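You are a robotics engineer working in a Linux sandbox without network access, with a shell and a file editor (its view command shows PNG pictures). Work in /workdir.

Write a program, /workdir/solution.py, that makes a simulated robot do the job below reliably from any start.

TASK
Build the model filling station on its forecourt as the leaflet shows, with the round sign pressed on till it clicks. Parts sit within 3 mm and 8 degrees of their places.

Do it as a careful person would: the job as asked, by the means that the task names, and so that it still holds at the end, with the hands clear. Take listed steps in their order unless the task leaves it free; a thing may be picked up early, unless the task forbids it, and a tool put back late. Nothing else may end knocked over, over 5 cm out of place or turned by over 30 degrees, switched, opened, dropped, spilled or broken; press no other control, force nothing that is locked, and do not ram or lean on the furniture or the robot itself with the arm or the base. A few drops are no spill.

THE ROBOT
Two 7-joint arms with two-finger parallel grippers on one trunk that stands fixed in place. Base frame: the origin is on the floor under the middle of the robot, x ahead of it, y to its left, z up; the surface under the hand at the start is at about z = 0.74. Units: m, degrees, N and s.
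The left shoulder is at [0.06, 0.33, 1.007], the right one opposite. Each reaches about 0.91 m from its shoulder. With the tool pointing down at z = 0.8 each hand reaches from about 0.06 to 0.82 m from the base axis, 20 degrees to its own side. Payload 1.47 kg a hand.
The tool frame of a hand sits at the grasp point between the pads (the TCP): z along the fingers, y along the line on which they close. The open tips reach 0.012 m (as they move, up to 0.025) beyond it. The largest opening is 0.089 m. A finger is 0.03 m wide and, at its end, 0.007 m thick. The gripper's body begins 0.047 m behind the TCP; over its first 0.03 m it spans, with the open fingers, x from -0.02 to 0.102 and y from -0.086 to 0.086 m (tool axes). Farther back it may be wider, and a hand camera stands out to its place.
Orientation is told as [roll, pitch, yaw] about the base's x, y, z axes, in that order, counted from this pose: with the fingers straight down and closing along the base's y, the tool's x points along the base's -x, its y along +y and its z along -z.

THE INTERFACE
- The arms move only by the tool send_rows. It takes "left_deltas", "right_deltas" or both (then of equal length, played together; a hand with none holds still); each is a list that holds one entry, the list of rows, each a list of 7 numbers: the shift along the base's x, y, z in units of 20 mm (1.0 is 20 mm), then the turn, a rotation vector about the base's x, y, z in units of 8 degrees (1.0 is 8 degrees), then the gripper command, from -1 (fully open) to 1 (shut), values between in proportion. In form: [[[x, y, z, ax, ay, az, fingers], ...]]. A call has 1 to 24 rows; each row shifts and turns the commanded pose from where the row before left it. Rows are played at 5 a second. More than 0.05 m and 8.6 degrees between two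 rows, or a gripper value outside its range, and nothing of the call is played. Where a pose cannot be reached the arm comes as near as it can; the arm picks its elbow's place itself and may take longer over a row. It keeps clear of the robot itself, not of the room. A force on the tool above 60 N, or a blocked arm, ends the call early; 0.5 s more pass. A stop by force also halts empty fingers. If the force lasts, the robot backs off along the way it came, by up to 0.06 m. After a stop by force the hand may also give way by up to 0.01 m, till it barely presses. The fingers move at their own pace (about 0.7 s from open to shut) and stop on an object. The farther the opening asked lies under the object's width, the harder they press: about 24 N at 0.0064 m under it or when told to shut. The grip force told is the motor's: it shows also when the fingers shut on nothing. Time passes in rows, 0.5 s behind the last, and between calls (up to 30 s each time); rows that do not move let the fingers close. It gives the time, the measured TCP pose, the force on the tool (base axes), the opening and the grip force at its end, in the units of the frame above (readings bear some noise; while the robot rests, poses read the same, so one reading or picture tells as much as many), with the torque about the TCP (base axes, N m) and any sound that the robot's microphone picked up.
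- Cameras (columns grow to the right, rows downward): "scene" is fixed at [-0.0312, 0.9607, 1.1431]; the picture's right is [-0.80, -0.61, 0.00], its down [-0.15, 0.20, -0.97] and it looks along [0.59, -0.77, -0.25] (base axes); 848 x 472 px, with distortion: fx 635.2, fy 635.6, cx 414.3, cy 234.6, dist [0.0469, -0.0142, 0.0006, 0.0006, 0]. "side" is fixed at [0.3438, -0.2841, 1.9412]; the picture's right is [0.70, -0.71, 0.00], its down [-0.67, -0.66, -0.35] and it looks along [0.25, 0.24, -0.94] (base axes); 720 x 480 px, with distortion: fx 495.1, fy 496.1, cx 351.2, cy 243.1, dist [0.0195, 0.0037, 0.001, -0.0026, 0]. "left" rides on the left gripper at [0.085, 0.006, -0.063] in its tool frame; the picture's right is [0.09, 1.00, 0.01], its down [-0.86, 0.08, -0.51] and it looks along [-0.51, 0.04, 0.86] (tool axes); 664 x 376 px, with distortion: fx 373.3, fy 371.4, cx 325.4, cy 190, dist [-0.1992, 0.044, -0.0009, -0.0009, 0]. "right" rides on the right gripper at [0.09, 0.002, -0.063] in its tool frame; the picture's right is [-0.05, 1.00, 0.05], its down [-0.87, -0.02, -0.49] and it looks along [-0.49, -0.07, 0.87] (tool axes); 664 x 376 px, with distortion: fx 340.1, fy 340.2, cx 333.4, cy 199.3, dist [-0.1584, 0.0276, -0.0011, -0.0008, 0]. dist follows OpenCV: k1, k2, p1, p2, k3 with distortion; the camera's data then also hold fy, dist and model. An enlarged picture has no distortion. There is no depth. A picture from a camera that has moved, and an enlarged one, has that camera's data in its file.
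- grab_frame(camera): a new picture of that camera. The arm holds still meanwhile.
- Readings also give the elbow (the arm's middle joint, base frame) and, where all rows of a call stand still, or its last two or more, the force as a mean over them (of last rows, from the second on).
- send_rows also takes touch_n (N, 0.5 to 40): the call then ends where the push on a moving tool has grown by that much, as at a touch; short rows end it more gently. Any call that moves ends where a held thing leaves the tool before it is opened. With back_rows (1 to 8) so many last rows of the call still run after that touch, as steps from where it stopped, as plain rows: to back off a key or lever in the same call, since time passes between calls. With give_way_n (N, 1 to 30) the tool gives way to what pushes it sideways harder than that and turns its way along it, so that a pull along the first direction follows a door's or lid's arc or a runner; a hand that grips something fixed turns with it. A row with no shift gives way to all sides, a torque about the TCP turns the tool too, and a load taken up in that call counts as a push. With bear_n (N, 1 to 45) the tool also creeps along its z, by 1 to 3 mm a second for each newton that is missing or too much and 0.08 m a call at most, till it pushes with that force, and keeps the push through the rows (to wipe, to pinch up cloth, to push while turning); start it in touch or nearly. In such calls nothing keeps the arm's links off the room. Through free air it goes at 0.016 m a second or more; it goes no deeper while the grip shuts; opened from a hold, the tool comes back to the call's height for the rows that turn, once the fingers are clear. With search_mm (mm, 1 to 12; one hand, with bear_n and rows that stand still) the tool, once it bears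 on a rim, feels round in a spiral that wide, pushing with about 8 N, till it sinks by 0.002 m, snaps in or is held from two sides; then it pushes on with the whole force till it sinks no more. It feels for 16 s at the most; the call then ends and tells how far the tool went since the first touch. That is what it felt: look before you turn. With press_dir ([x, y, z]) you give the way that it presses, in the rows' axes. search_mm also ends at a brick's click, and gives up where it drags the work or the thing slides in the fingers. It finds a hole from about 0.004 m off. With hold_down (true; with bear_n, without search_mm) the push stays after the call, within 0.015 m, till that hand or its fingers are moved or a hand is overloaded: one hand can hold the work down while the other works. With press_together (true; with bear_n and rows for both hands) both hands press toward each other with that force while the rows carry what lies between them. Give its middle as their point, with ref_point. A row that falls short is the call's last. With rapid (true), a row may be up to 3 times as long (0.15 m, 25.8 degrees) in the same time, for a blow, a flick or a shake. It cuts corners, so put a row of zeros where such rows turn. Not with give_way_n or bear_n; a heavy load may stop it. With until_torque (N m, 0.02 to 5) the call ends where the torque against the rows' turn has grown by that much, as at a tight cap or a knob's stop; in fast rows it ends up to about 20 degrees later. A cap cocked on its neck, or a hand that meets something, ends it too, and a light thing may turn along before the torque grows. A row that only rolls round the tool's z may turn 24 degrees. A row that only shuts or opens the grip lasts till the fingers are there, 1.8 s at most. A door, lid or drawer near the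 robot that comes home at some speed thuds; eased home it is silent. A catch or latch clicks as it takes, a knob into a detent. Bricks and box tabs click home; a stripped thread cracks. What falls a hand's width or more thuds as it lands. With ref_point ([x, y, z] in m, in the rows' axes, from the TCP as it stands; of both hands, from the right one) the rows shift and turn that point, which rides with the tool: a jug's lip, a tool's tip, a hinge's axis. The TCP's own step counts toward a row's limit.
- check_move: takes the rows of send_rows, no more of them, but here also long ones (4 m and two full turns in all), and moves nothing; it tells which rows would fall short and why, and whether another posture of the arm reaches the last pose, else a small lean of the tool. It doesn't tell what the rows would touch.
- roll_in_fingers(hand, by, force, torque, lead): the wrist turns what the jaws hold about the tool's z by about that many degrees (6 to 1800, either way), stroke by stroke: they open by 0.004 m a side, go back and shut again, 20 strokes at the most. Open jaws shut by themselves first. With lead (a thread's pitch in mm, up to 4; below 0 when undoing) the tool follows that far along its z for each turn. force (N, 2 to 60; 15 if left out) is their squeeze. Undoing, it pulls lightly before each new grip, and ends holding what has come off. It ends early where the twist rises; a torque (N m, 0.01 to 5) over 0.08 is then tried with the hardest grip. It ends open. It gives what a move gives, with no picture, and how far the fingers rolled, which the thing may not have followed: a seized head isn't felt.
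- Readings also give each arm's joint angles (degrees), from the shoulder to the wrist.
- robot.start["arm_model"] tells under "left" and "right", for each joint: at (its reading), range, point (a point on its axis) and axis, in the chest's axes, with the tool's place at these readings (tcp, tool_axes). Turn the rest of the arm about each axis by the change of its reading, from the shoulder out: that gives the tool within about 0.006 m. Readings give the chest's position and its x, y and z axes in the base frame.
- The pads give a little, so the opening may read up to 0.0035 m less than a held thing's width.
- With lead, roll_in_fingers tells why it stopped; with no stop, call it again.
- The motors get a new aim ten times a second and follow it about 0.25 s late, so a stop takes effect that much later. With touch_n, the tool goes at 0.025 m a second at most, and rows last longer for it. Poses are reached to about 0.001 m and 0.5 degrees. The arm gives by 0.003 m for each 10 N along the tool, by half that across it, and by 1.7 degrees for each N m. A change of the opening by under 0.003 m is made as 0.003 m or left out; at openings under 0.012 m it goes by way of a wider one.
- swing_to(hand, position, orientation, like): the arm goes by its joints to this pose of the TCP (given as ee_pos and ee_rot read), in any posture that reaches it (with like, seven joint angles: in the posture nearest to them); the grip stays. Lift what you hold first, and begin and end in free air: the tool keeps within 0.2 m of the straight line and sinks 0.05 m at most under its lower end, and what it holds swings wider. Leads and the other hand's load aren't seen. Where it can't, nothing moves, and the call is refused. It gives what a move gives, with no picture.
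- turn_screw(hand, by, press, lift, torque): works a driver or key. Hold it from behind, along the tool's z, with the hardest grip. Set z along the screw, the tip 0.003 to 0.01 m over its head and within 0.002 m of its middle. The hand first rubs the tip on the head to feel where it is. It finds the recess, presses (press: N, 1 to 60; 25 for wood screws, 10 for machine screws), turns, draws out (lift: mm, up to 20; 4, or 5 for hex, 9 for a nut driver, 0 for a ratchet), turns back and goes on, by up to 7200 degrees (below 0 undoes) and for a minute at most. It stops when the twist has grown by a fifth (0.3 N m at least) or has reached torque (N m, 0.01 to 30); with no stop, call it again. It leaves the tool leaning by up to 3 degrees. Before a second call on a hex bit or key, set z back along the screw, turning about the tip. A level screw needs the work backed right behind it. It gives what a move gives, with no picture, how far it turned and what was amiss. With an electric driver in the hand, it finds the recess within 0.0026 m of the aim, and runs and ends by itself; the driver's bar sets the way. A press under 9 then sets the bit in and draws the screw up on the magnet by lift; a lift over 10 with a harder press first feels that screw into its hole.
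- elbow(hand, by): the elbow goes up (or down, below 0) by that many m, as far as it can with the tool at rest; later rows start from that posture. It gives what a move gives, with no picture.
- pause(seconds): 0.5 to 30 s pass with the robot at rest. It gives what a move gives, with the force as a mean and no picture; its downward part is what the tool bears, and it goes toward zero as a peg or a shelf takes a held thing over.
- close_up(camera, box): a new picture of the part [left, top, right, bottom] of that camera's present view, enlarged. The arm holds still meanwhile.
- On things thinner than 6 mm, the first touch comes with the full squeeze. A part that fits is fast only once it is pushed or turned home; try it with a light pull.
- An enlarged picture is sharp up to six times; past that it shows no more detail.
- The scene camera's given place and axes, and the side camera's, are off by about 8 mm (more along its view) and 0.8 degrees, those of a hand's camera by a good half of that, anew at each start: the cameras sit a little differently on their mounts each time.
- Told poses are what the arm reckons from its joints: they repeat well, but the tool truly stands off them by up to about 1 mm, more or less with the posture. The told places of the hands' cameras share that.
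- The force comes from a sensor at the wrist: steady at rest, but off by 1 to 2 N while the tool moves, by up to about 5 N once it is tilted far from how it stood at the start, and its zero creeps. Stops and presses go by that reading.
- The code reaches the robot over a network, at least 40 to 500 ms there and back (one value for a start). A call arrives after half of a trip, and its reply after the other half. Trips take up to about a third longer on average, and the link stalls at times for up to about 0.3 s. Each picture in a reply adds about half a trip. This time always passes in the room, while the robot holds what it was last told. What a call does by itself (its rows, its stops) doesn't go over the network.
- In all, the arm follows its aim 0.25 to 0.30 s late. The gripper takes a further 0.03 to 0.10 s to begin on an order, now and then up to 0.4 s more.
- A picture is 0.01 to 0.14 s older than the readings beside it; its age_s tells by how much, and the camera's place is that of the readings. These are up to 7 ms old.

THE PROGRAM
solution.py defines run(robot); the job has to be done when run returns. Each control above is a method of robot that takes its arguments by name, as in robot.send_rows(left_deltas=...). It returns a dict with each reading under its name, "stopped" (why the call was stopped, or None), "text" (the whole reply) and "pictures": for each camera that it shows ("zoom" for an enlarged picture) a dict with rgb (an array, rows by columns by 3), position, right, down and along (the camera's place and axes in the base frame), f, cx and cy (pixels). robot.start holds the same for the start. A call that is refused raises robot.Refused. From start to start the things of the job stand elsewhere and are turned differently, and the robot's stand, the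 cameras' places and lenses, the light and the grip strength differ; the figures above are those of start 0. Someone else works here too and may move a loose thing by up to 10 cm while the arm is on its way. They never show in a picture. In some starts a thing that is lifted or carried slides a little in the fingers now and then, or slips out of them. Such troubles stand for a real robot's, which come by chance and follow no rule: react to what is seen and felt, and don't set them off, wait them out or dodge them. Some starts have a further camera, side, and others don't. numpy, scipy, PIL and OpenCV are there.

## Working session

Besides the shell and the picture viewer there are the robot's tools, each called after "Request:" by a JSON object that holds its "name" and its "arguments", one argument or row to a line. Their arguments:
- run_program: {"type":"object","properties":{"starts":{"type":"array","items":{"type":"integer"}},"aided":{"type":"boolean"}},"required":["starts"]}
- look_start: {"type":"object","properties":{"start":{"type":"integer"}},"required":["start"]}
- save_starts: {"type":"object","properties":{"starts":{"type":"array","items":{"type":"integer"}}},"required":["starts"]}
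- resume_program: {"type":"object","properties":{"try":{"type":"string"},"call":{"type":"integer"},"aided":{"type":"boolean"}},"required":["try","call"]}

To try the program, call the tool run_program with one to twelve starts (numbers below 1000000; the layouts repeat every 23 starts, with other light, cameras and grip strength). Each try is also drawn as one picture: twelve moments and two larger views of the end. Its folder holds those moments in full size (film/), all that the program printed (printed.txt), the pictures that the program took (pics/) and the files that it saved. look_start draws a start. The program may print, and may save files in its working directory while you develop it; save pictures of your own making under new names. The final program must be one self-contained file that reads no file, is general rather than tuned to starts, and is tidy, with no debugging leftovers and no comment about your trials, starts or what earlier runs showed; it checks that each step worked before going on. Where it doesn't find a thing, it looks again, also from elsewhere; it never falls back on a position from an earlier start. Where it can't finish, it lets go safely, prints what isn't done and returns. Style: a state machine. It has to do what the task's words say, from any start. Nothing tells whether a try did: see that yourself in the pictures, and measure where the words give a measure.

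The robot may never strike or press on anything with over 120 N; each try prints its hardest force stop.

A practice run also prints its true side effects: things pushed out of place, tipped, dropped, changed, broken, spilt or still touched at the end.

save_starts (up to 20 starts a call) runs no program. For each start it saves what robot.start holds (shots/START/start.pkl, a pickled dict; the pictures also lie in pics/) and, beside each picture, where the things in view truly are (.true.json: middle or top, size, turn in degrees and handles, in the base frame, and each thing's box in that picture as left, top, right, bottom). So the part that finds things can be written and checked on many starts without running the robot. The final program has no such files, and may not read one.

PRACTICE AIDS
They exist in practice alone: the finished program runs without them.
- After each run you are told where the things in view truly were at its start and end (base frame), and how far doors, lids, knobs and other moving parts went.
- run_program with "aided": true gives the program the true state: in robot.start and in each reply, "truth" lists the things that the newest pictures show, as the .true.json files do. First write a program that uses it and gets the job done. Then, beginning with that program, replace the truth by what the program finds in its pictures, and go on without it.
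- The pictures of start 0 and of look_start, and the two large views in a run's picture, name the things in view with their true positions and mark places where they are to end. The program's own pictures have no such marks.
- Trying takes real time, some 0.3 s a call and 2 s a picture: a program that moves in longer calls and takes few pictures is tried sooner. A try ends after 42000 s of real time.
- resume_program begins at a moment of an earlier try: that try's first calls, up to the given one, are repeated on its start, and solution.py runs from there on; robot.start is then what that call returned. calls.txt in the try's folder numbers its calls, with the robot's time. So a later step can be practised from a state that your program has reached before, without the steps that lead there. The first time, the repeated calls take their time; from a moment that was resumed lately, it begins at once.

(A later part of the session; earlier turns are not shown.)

Request:
{"name": "run_program", "arguments": {
  "starts": [88,66,67,68,73],
  "aided": true
}}

```text
start 88: the program ran to its end; ended at 408 s after 249 calls; force stops 0; side effects: none; picture: runs/039_start88/film.png
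truly, at the start (base frame, m): shop front middle [0.646, -0.295, 0.779], turned -96.0 degrees; long shop wall middle [0.511, -0.258, 0.779], turned -98.0 degrees; short shop wall middle [0.574, -0.311, 0.779], turned -6.0 degrees; short shop wall middle [0.584, -0.231, 0.779], turned -7.0 degrees; shop roof middle [0.72, -0.258, 0.751], turned -108.0 degrees; red fuel pump middle [0.693, 0.164, 0.771], turned -30.0 degrees; green fuel pump middle [0.689, 0.256, 0.771], turned 139.0 degrees; canopy column middle [0.591, 0.227, 0.792], turned 164.0 degrees; canopy column middle [0.619, 0.266, 0.792], turned 111.0 degrees; station canopy middle [0.824, 0.246, 0.747], turned -41.0 degrees; sign pole middle [0.604, 0.312, 0.791], turned -97.0 degrees; model taxi middle [0.919, -0.254, 0.75], turned -136.0 degrees; round sign middle [0.636, 0.222, 0.748], turned 149.0 degrees; model filling station leaflet middle [0.469, 0.373, 0.866], turned 83.0 degrees; club t-shirt middle [0.412, -0.022, 0.77], its own corners (two of the hem, then the upper outer ends) [[0.427, 0.058, 0.735], [0.436, -0.024, 0.735], [0.314, -0.029, 0.737], [0.486, 0.03, 0.738]], the middle of its top edge [0.35, -0.108, 0.735], 17% lying open
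truly, at the end (base frame, m): shop front middle [0.646, -0.295, 0.779], turned -96.0 degrees; long shop wall middle [0.511, -0.258, 0.779], turned -98.0 degrees; short shop wall middle [0.574, -0.311, 0.779], turned -6.0 degrees; short shop wall middle [0.584, -0.231, 0.779], turned -7.0 degrees; shop roof middle [0.72, -0.258, 0.751], turned -108.0 degrees; red fuel pump middle [0.693, 0.164, 0.771], turned -30.0 degrees; green fuel pump middle [0.689, 0.256, 0.771], turned 139.0 degrees; canopy column middle [0.591, 0.227, 0.792], turned 164.0 degrees; canopy column middle [0.619, 0.266, 0.792], turned 111.0 degrees; station canopy middle [0.824, 0.246, 0.747], turned -41.0 degrees; sign pole middle [0.604, 0.312, 0.791], turned -97.0 degrees; model taxi middle [0.919, -0.254, 0.75], turned -136.0 degrees; round sign middle [0.636, 0.222, 0.748], turned 149.0 degrees; plaster forecourt middle [0.711, -0.023, 0.751], turned 83.0 degrees; blue project board middle [0.681, -0.019, 0.743], turned 83.0 degrees; club t-shirt middle [0.412, -0.022, 0.77], its own corners (two of the hem, then the upper outer ends) [[0.427, 0.058, 0.735], [0.436, -0.024, 0.735], [0.314, -0.029, 0.737], [0.486, 0.03, 0.738]], the middle of its top edge [0.35, -0.108, 0.735], 17% lying open
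calibrate: the views of the right camera do not agree
calibrate: the views of the right camera do not agree
orient: the forecourt is not to be seen
calibrate: the views of the right camera do not agree
calibrate: the views of the right camera do not agree
calibrate: the views of the right camera do not agree
Not done: short wall, short wall, long wall, shop front, roof, red pump, green pump, column, column, canopy, pole, sign, taxi, click of the sign
goals shop fr 684,63,787; long wa 640,68,787; short w 656,15,787; short w 668,116,787; roof 662,65,830; red pum 715,-84,785; green p 720,-44,785; column 711,-124,800; column 725,-5,800; canopy 718,-64,851; pole 786,87,797; taxi 771,-70,775; sign 786,87,867; F [710.3, -23.0, 759.3]
robot 408 s real 451 s calls 249 pics 74 MB 420

start 66: the program ran to its end; ended at 1585 s after 749 calls; force stops 0; side effects: none; picture: runs/039_start66/film.png
truly, at the start (base frame, m): shop front middle [0.632, 0.482, 0.779], turned 99.0 degrees; long shop wall middle [0.736, 0.498, 0.779], turned 99.0 degrees; short shop wall middle [0.662, 0.531, 0.779], turned -172.0 degrees; short shop wall middle [0.673, 0.452, 0.779], turned -166.0 degrees; shop roof middle [0.542, 0.471, 0.751], turned 95.0 degrees; red fuel pump middle [0.692, -0.019, 0.771], turned 117.0 degrees; green fuel pump middle [0.688, 0.018, 0.771], turned 118.0 degrees; canopy column middle [0.778, 0.031, 0.792], turned 10.0 degrees; canopy column middle [0.811, -0.004, 0.792], turned 107.0 degrees; station canopy middle [0.555, -0.142, 0.747], turned -132.0 degrees; sign pole middle [0.809, -0.052, 0.791], turned -55.0 degrees; model taxi middle [0.434, 0.467, 0.754], turned 137.0 degrees; round sign middle [0.687, -0.08, 0.748], turned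 -156.0 degrees; plaster forecourt middle [0.623, 0.215, 0.751], turned -81.0 degrees; blue project board middle [0.652, 0.22, 0.743], turned -81.0 degrees
truly, at the end (base frame, m): shop front middle [0.67, 0.139, 0.785], turned -81.0 degrees; long shop wall middle [0.714, 0.146, 0.785], turned -81.0 degrees; short shop wall middle [0.685, 0.193, 0.785], turned 99.0 degrees; short shop wall middle [0.701, 0.092, 0.785], turned 98.0 degrees; shop roof middle [0.692, 0.142, 0.829], turned 98.0 degrees; red fuel pump middle [0.601, 0.272, 0.783], turned -81.0 degrees; green fuel pump middle [0.607, 0.233, 0.783], turned -82.0 degrees; canopy column middle [0.596, 0.312, 0.798], turned -81.0 degrees; canopy column middle [0.613, 0.193, 0.798], turned 99.0 degrees; station canopy middle [0.604, 0.253, 0.849], turned 98.0 degrees; sign pole middle [0.579, 0.089, 0.795], turned -81.0 degrees; model taxi middle [0.551, 0.244, 0.772], turned -81.0 degrees; round sign middle [0.579, 0.089, 0.866], turned 98.0 degrees
The filling station is built.
goals shop fr 670,139,785; long wa 714,146,785; short w 684,193,785; short w 700,92,785; roof 692,143,829; red pum 601,272,783; green p 607,233,783; column 595,312,798; column 613,193,798; canopy 604,253,849; pole 579,89,795; taxi 551,245,773; sign 579,89,865; F [622.3, 214.9, 757.4]
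robot 1584 s real 1890 s calls 749 pics 164 MB 604

start 67: the program ran to its end; ended at 1249 s after 639 calls; force stops 0; side effects: none; picture: runs/039_start67/film.png
truly, at the start (base frame, m): shop front middle [0.665, 0.418, 0.791], turned 93.0 degrees; long shop wall middle [0.77, 0.425, 0.791], turned 94.0 degrees; short shop wall middle [0.692, 0.456, 0.791], turned -170.0 degrees; short shop wall middle [0.698, 0.395, 0.791], turned -168.0 degrees; shop roof middle [0.454, 0.42, 0.758], turned 68.0 degrees; red fuel pump middle [0.695, -0.099, 0.782], turned -37.0 degrees; green fuel pump middle [0.709, -0.057, 0.782], turned -130.0 degrees; canopy column middle [0.793, -0.046, 0.803], turned -175.0 degrees; canopy column middle [0.797, -0.101, 0.803], turned -178.0 degrees; station canopy middle [0.601, -0.102, 0.759], turned -135.0 degrees; sign pole middle [0.816, -0.157, 0.803], turned 80.0 degrees; model taxi middle [0.454, 0.109, 0.763], turned 13.0 degrees; round sign middle [0.747, -0.121, 0.759], turned 166.0 degrees; plaster forecourt middle [0.634, 0.153, 0.763], turned -86.0 degrees; blue project board middle [0.663, 0.155, 0.755], turned -86.0 degrees; club t-shirt middle [0.927, 0.207, 0.781], its own corners (two of the hem, then the upper outer ends) [[0.927, 0.126, 0.746], [0.903, 0.205, 0.746], [1.022, 0.233, 0.748], [0.864, 0.143, 0.749]], the middle of its top edge [0.972, 0.304, 0.746], 17% lying open
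truly, at the end (base frame, m): shop front middle [0.675, 0.073, 0.797], turned -86.0 degrees; long shop wall middle [0.719, 0.076, 0.797], turned 94.0 degrees; short shop wall middle [0.701, 0.024, 0.797], turned 94.0 degrees; short shop wall middle [0.694, 0.126, 0.797], turned -86.0 degrees; shop roof middle [0.697, 0.075, 0.84], turned 94.0 degrees; red fuel pump middle [0.617, 0.211, 0.794], turned -86.0 degrees; green fuel pump middle [0.62, 0.172, 0.794], turned -86.0 degrees; canopy column middle [0.623, 0.132, 0.809], turned -86.0 degrees; canopy column middle [0.615, 0.252, 0.809], turned 94.0 degrees; station canopy middle [0.619, 0.191, 0.861], turned 94.0 degrees; sign pole middle [0.58, 0.031, 0.807], turned 94.0 degrees; model taxi middle [0.565, 0.188, 0.783], turned -85.0 degrees; round sign middle [0.58, 0.031, 0.877], turned 94.0 degrees
bring: the left hand has no free way
bring: the left hand has no free way
bring: the left hand has no free way
The filling station is built.
goals shop fr 674,73,796; long wa 718,76,796; short w 693,126,796; short w 700,24,796; roof 696,75,840; red pum 616,211,794; green p 619,171,794; column 614,251,809; column 622,132,809; canopy 618,191,860; pole 579,30,806; taxi 564,188,784; sign 579,30,876; F [632.6, 152.4, 768.5]
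robot 1249 s real 1579 s calls 639 pics 140 MB 617

start 68: the program ran to its end; ended at 1241 s after 699 calls; force stops 0; side effects: none; picture: runs/039_start68/film.png
truly, at the start (base frame, m): shop front middle [0.57, -0.34, 0.776], turned -97.0 degrees; long shop wall middle [0.466, -0.327, 0.776], turned -97.0 degrees; short shop wall middle [0.535, -0.361, 0.776], turned -25.0 degrees; short shop wall middle [0.523, -0.294, 0.776], turned -7.0 degrees; shop roof middle [0.689, -0.432, 0.748], turned 52.0 degrees; red fuel pump middle [0.645, 0.152, 0.768], turned -135.0 degrees; green fuel pump middle [0.652, 0.199, 0.768], turned -91.0 degrees; canopy column middle [0.537, 0.14, 0.789], turned -97.0 degrees; canopy column middle [0.56, 0.175, 0.789], turned -173.0 degrees; station canopy middle [0.782, 0.22, 0.744], turned 24.0 degrees; sign pole middle [0.533, 0.237, 0.788], turned 90.0 degrees; model taxi middle [0.802, -0.446, 0.747], turned 87.0 degrees; round sign middle [0.618, 0.263, 0.744], turned 165.0 degrees; model filling station leaflet middle [0.417, 0.312, 0.863], turned 82.0 degrees; club t-shirt middle [0.355, -0.082, 0.767], its own corners (two of the hem, then the upper outer ends) [[0.371, -0.002, 0.732], [0.379, -0.084, 0.732], [0.256, -0.088, 0.734], [0.429, -0.032, 0.735]], the middle of its top edge [0.292, -0.168, 0.732], 17% lying open; blue project board middle [0.624, -0.083, 0.74], turned 82.0 degrees
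truly, at the end (base frame, m): shop front middle [0.629, -0.001, 0.782], turned 83.0 degrees; long shop wall middle [0.584, 0.005, 0.782], turned 83.0 degrees; short shop wall middle [0.612, 0.053, 0.782], turned 83.0 degrees; short shop wall middle [0.599, -0.049, 0.782], turned -97.0 degrees; shop roof middle [0.607, 0.003, 0.826], turned -98.0 degrees; red fuel pump middle [0.658, -0.148, 0.78], turned 82.0 degrees; green fuel pump middle [0.663, -0.108, 0.78], turned -97.0 degrees; canopy column middle [0.652, -0.187, 0.795], turned 83.0 degrees; canopy column middle [0.668, -0.068, 0.795], turned 173.0 degrees; station canopy middle [0.66, -0.128, 0.846], turned -97.0 degrees; sign pole middle [0.73, 0.022, 0.792], turned 82.0 degrees; model taxi middle [0.714, -0.134, 0.769], turned 82.0 degrees; round sign middle [0.73, 0.022, 0.863], turned 82.0 degrees; model filling station leaflet middle [0.417, 0.312, 0.863], turned 82.0 degrees
The filling station is built.
goals shop fr 629,-0,782; long wa 586,6,782; short w 601,-48,782; short w 614,53,782; roof 608,3,825; red pum 659,-147,780; green p 664,-107,780; column 654,-187,795; column 669,-68,795; canopy 661,-127,846; pole 731,23,792; taxi 715,-134,770; sign 731,23,862; F [654.5, -86.0, 754.3]
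robot 1241 s real 1627 s calls 699 pics 152 MB 594

start 73: the program ran to its end; ended at 1417 s after 753 calls; force stops 0; side effects: none; picture: runs/039_start73/film.png
truly, at the start (base frame, m): shop front middle [0.588, -0.257, 0.779], turned -103.0 degrees; long shop wall middle [0.486, -0.233, 0.779], turned -103.0 degrees; short shop wall middle [0.554, -0.286, 0.779], turned 5.0 degrees; short shop wall middle [0.566, -0.197, 0.779], turned -24.0 degrees; shop roof middle [0.681, -0.367, 0.751], turned 79.0 degrees; red fuel pump middle [0.686, 0.245, 0.771], turned -105.0 degrees; green fuel pump middle [0.684, 0.206, 0.771], turned -163.0 degrees; canopy column middle [0.624, 0.227, 0.792], turned -14.0 degrees; canopy column middle [0.596, 0.26, 0.792], turned -166.0 degrees; station canopy middle [0.843, 0.276, 0.747], turned 11.0 degrees; sign pole middle [0.642, 0.327, 0.791], turned -101.0 degrees; model taxi middle [0.849, -0.268, 0.75], turned 53.0 degrees; round sign middle [0.686, 0.3, 0.748], turned -80.0 degrees; model filling station leaflet middle [0.501, 0.407, 0.866], turned 77.0 degrees; club t-shirt middle [0.4, 0.021, 0.77], its own corners (two of the hem, then the upper outer ends) [[0.424, 0.099, 0.735], [0.423, 0.017, 0.735], [0.301, 0.025, 0.736], [0.479, 0.064, 0.738]], the middle of its top edge [0.328, -0.058, 0.735], 17% lying open; blue project board middle [0.667, -0.007, 0.743], turned 77.0 degrees
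truly, at the end (base frame, m): shop front middle [0.68, 0.075, 0.785], turned 77.0 degrees; long shop wall middle [0.637, 0.085, 0.785], turned 77.0 degrees; short shop wall middle [0.669, 0.129, 0.785], turned -103.0 degrees; short shop wall middle [0.646, 0.03, 0.785], turned 77.0 degrees; shop roof middle [0.658, 0.08, 0.829], turned 77.0 degrees; red fuel pump middle [0.694, -0.075, 0.783], turned -103.0 degrees; green fuel pump middle [0.703, -0.035, 0.783], turned 77.0 degrees; canopy column middle [0.685, -0.114, 0.798], turned -13.0 degrees; canopy column middle [0.712, 0.003, 0.798], turned 77.0 degrees; station canopy middle [0.699, -0.055, 0.849], turned 77.0 degrees; sign pole middle [0.783, 0.087, 0.795], turned -105.0 degrees; model taxi middle [0.751, -0.067, 0.772], turned 76.0 degrees; round sign middle [0.783, 0.087, 0.866], turned 77.0 degrees; model filling station leaflet middle [0.501, 0.407, 0.866], turned 77.0 degrees
take: the hand met something on its way to the red pump
The filling station is built.
goals shop fr 680,75,785; long wa 637,85,785; short w 647,30,785; short w 670,130,785; roof 659,80,828; red pum 695,-74,783; green p 704,-35,783; column 685,-113,797; column 713,4,797; canopy 699,-55,849; pole 784,88,795; taxi 752,-67,773; sign 784,88,865; F [696.6, -13.1, 757.2]
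robot 1417 s real 1771 s calls 752 pics 174 MB 636
```

```bash
cd /workdir && wc -l src/* && ls runs | tail -12
```

```text
   159 src/a_geometry.py
   339 src/b_shapes.py
   285 src/c_vision.py
   277 src/d_arm.py
   249 src/e_scene.py
   233 src/f_plan.py
   480 src/g_job.py
  2022 total
035_start62
035_start63
036_start47
036_start50
036_start56
036_start59
036_start65
039_start66
039_start67
039_start68
039_start73
039_start88
```

```bash
cd /workdir && cat src/e_scene.py
```

```text
# ---------------------------------------------------------------------------- the scene

TABLE_HEIGHT = 740.0  # roughly; the pictures tell it exactly
GLIMPSED = 0.16  # likeness from which a thing counts as seen where it is expected
RECOGNISED = 0.27  # from which it counts as seen anywhere
SURE = 0.42  # and from which no better match is sought
AT_REST = (2.5, 2.5, 1.5, 2, 2, 5)  # slack of a part that rests where it was found

# Shapes that may be taken for each other, in the order of seeking: large and colourful ones first.
KINDS = [list(alike) for _, alike in itertools.groupby(
    sorted(dict.fromkeys(step.shape for step in STEPS), key=lambda shape: (shape.plain, -shape.radius)),
    lambda shape: shape.radius)]


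@dataclass(eq=False)
class Thing:
    shape: Shape
    place: np.ndarray
    score: float = 1.0  # how well it fitted the pictures

    @property
    def boxes(self):
        return self.place @ self.shape.solids

    @property
    def middle(self):
        return carry(self.place, self.shape.middle)[0]


def boxes_of(things):
    return np.concatenate([NO_BOXES] + [thing.boxes for thing in things])


def sighted(shape, guess, views, others):
    """The part that rests near the guess; a strip that goes on beyond its ends does not count as one."""
    score, place = locate(shape, guess, views, AT_REST, others)
    extent = np.ptp(shape.corners, axis=0)
    beyond = place @ pose(np.outer([1, -1], extent * (extent == extent.max())))
    if shape.plain:
        score *= 0.35 + prominence(shape, place, views, others)
    return Thing(shape, place, score - np.clip(likeness(shape, beyond, views) - 0.1, 0, None).max())


def find(shape, views, guesses, slack, least=RECOGNISED):
    """The level thing of this shape near one of the guesses."""
    found = [locate(shape, place, views, slack, NO_BOXES) for place in guesses]
    score, place = max(found, key=lambda pair: pair[0], default=(0, None))
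    if score < least:
        raise Trouble(f"the {shape.name} is not to be seen")
    return Thing(shape, levelled(place), score)


def calibrated(arm, station, views):
    """Corrects the arm's camera by these views of the forecourt, and tells where they put it."""
    shape, place = station.shape, station.place
    seen = [max((locate(shape, place, [view], (spread, spread, spread, 0.7, 0.7, 1.5), NO_BOXES)
                 for spread in (5, 9, 14)), key=lambda pair: pair[0])[1] for view in views]
    for tolerance in (2, 0.4, 0.2):
        matches = [match_edges(shape, where, view, 0.8, NO_BOXES) for where, view in zip(seen, views)]
        cameras = np.array([view.camera for view in views])

        def errors(steps):
            return misfits(stepped(place, steps[:6]), cameras @ pose(steps[6:9], steps[9:]), matches)

        steps = least_errors(errors, np.zeros(12), (20, 20, 20, 0.01, 0.01, 5, 10, 10, 10, 2, 2, 2), tolerance)
        place, arm.correction = stepped(place, steps[:6]), arm.correction @ pose(steps[6:9], steps[9:])
        seen = [place] * len(views)
    if np.median([likeness(shape, place[None], [view], NO_BOXES) for view in views]) < 0.5:
        arm.correction = BASE
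        raise Trouble(f"the views of the {arm.side} camera do not agree")
    plaster = carry(place, lattice(np.arange(50, 140, 5), np.arange(-40, 20, 5), [0]))
    pixels = [np.int32(view.pixels(carry(inv(view.camera), plaster))).clip(0, view.size - 1) for view in views]
    arm.gains = balancing(np.concatenate([view.rgb[at[:, 1], at[:, 0]] for view, at in zip(views, pixels)]))
    return place


class Scene:
    """What stands where: the station as far as it is built, the loose parts and everything else."""

    def __init__(self, overview):
        shape = forecourt()
        table = lattice(np.arange(200, 1150, 8), np.arange(-750, 750, 8), [TABLE_HEIGHT + 8])
        self.station = find(shape, overview, search(shape, overview, table, [Z], NO_BOXES, 8), (10, 10, 12, 1, 1, 3))
        self.built, self.loose = [], []
        self.first_views = []  # of the board before anything was touched
        self.attempts = []  # the things gone for since the last one was taken
        self.set_around(overview)

    def set_around(self, overview):
        """Places the board under the forecourt, and the leaflet somewhere behind the board."""
        self.table = self.station.place @ pose((0, 30, -24))  # under the middle of the board
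        self.board = self.table @ box(350, 160, (0, 8))[None]
        behind = pose(lattice(np.arange(-500, 500, 12), np.arange(130, 260, 12), [0]))
        places = (self.table @ behind[:, None] @ spin(Z, [-10, 0, 10])).reshape(-1, 4, 4)
        shape = leaflet()
        guesses = places[likeliest(shape, places, overview, 150, 5)]
        self.leaflet = find(shape, overview, guesses, (8, 8, 0.001, 0.001, 0.001, 1), GLIMPSED)
        self.clutter = self.crowded

    @property
    def floor(self):
        return np.concatenate([self.board, [self.table @ box(800, 500, (-40, 0))]])

    @property
    def crowded(self):
        """The layer over the table in which there may be things that were not seen."""
        return self.table @ box(900, 700, (0, 130))[None]

    def obstacles(self, *without):
        things = [thing for thing in (self.station, self.leaflet, *self.loose) if thing not in without]
        return boxes_of(things)

    def ground(self, points):
        """The points, let down onto the forecourt, the board or the table."""
        points = points * [1, 1, 0] + origin(self.table)[2] * Z
        for surface, height in ((self.board, 8), (self.station.boxes[:1], 16)):
            points[inside(points + Z, surface), 2] += height
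        return points

    def area(self, pitch):
        """Ground points wherever a part can be."""
        return self.ground(carry(self.table, lattice(np.arange(-540, 540, pitch), np.arange(-380, 260, pitch), [0])))

    def goal(self, step):
        return self.station.place @ step.goal

    def set_built(self, steps):
        self.built, self.station.shape = steps, forecourt()
        for step in steps:
            self.station.shape.join(step.shape, step.goal, marked=all(step.lead))
        self.station.shape.finished().sample /= 1 + 0.3 * len(steps)

    def relocate(self, views):
        """Places the station anew, wherever on the board it has got to."""
        station, bare = self.station, forecourt()
        score, place = locate(station.shape, station.place, views, (6, 6, 0.3, 0.01, 0.01, 3), NO_BOXES)
        if score < SURE:
            board = self.area(6) * [1, 1, 0] + (origin(self.table)[2] + 8) * Z
            guesses = [place, *search(bare, views, board, [Z], NO_BOXES, 6)]
            place = find(station.shape, views, guesses, (8, 8, 0.3, 0.01, 0.01, 3)).place
        station.place = levelled(place)

    def built_boxes(self, without):
        return boxes_of(Thing(step.shape, self.goal(step)) for step in self.built if step is not without)

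    def examine(self, step, views, others):
        """Whether the views allow that the part of this step is in its place, and the part as they show it there."""
        others = np.concatenate([others, self.station.boxes[:2], self.built_boxes(step), boxes_of(self.loose)])
        ideal = Thing(step.shape, self.goal(step))
        seated, adrift = (Thing(step.shape, *locate(step.shape, ideal.place, views, slack, others)[::-1])
                          for slack in ((0.7, 0.7, 0.7, 0.7, 0.7, 1), (3, 3, 4, 3, 3, 4)))
        seen = adrift if adrift.score > seated.score + 0.1 else seated
        off = rotate(inv(ideal.place), seen.middle - ideal.middle)
        if any(step.lead) and not all(step.lead):
            off[0] /= 3  # along its groove, the next walls push it into place
        astray = (norm(off) > 2.7 or apart(seen.place, ideal.place)[1] > 6) and seen.score > RECOGNISED
        absent = seen.score < GLIMPSED and sightings(step.shape, ideal.place, views, others)
        return not (astray or absent), seen

    def audit(self, views):
        """Strikes off the uppermost built parts that are not in their places, and counts in lost ones that are."""
        for step in STEPS[::-1]:
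            middle = Thing(step.shape, self.goal(step)).middle
            covered = hidden(middle + 500 * Z, middle[None], self.built_boxes(step))[0]
            if step in self.built and not covered:
                placed, seen = self.examine(step, views, NO_BOXES)
                if not placed:
                    self.set_built([other for other in self.built if other is not step])
                    if seen.score > RECOGNISED:
                        self.loose.append(seen)
            elif step not in self.built and step.shape in self.missing():
                placed, seen = self.examine(step, views, NO_BOXES)
                if placed and seen.score > RECOGNISED:
                    self.set_built(self.built + [step])

    def missing(self):
        """The shapes of the parts that are neither built in nor known to lie somewhere."""
        shapes = [step.shape for step in STEPS if step not in self.built]
        for thing in self.loose:
            shapes.remove(thing.shape)
        return shapes

    def credit(self, thing):
        """Its likeness, less for vain attempts at its place, and for a fallen bar that may be just an edge of the room."""
        attempts = sum(other.shape is thing.shape and norm(other.middle - thing.middle) < 12 for other in self.attempts)
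        doubt = 0
        if thing.shape.plain and thing.place[2, 2] < 0.9:
            aligned = np.abs(thing.place[:3, 2] @ self.table[:3, :2]).min() < 0.05
            doubt = max(0.7 * thing.score * aligned, likeness(thing.shape, thing.place[None], self.first_views)[0])
        return thing.score - 0.1 * attempts - doubt

    def settle_on(self, alike, rivals):
        """Takes the rivals that fit best for the parts of these shapes, as far as they leave each other room."""
        self.loose = [thing for thing in self.loose if thing.shape not in alike]
        for thing in sorted(rivals, key=self.credit, reverse=True):
            if (thing.score > RECOGNISED and thing.shape in self.missing()
                    and clearance(thing.boxes[None], boxes_of(self.loose))[0] > -3):
                self.loose.append(thing)

    def recheck(self, alike, views, wanted=()):
        """Places the known parts of these shapes anew, if the views show them well or they are wanted."""
        rivals = []
        for thing in (thing for thing in self.loose if thing.shape in alike):
            others = self.obstacles(thing)
            if sightings(thing.shape, thing.place, views, others) < 2:
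                rivals.append(thing)
                continue
            seen = [sighted(shape, varied(thing.place, np.r_[0, 0, 0, turn * Z], pose(thing.middle)), views, others)
                    for shape in alike for turn in (0, 90, 180, 270)[:4 // len(shape.twins)]]
            faint = GLIMPSED < max(one.score for one in seen) < min(thing.score, SURE)
            rivals += [thing] if faint and thing.shape not in wanted else seen
        self.settle_on(alike, rivals)

    def seek(self, alike, views, ground, ups, sure):
        """Searches for the parts of these shapes that are missing, or in view and with less credit than this."""
        rivals = [thing for thing in self.loose if thing.shape in alike]
        doubtful = [thing for thing in rivals
                    if self.credit(thing) < sure and sightings(thing.shape, thing.place, views, NO_BOXES)]
        others = self.obstacles(*doubtful)
        for shape, level in itertools.product(alike, np.unique(ground[:, 2])):
            if shape in self.missing() + [thing.shape for thing in doubtful]:
                rivals += [sighted(shape, place, views, others)
                           for place in search(shape, views, ground[ground[:, 2] == level], shape.ups[ups], others)]
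        self.settle_on(alike, rivals)

    def review(self, views, wanted=()):
        """Checks the known parts and seeks the others; the wanted ones also in unusual places and postures."""
        ground = self.area(3)
        beside = ground[ground[:, 2] < origin(self.table)[2] + 12]
        for alike in KINDS:
            self.recheck(alike, views, wanted)
            self.seek(alike, views, beside, slice(alike[0].usual), SURE)
        for alike in KINDS:
            if set(alike) & set(wanted):
                self.seek(alike, views, ground, slice(None), 0)

    def map_clutter(self, views, overview):
        """Finds what lies heaped on the table around the board."""
        self.first_views, known = views, grown(self.obstacles(), 4)
        cells = np.concatenate([self.area(30), carry(self.table, lattice(np.arange(-540, 150, 30), [280, 310, 340, 370], [0]))])
        cells = cells[~inside(cells + Z, grown(np.concatenate([self.board, known]), 20))]
        heights, standing = np.zeros(len(cells)), np.ones(len(cells), bool)
        for height in (10, 40, 70, 100):
            standing &= colour_share([*views, *overview], cells + height * Z, [CHANNEL["table"], CHANNEL["grey"]])[0] < 0.3
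            heights[standing] = height + 25
        heaps = [pose(cell) @ box(20, 20, (0, height)) for cell, height in zip(cells, heights) if height]
        self.clutter = np.concatenate([self.table @ holders(), np.reshape(heaps, (-1, 4, 4))])
```

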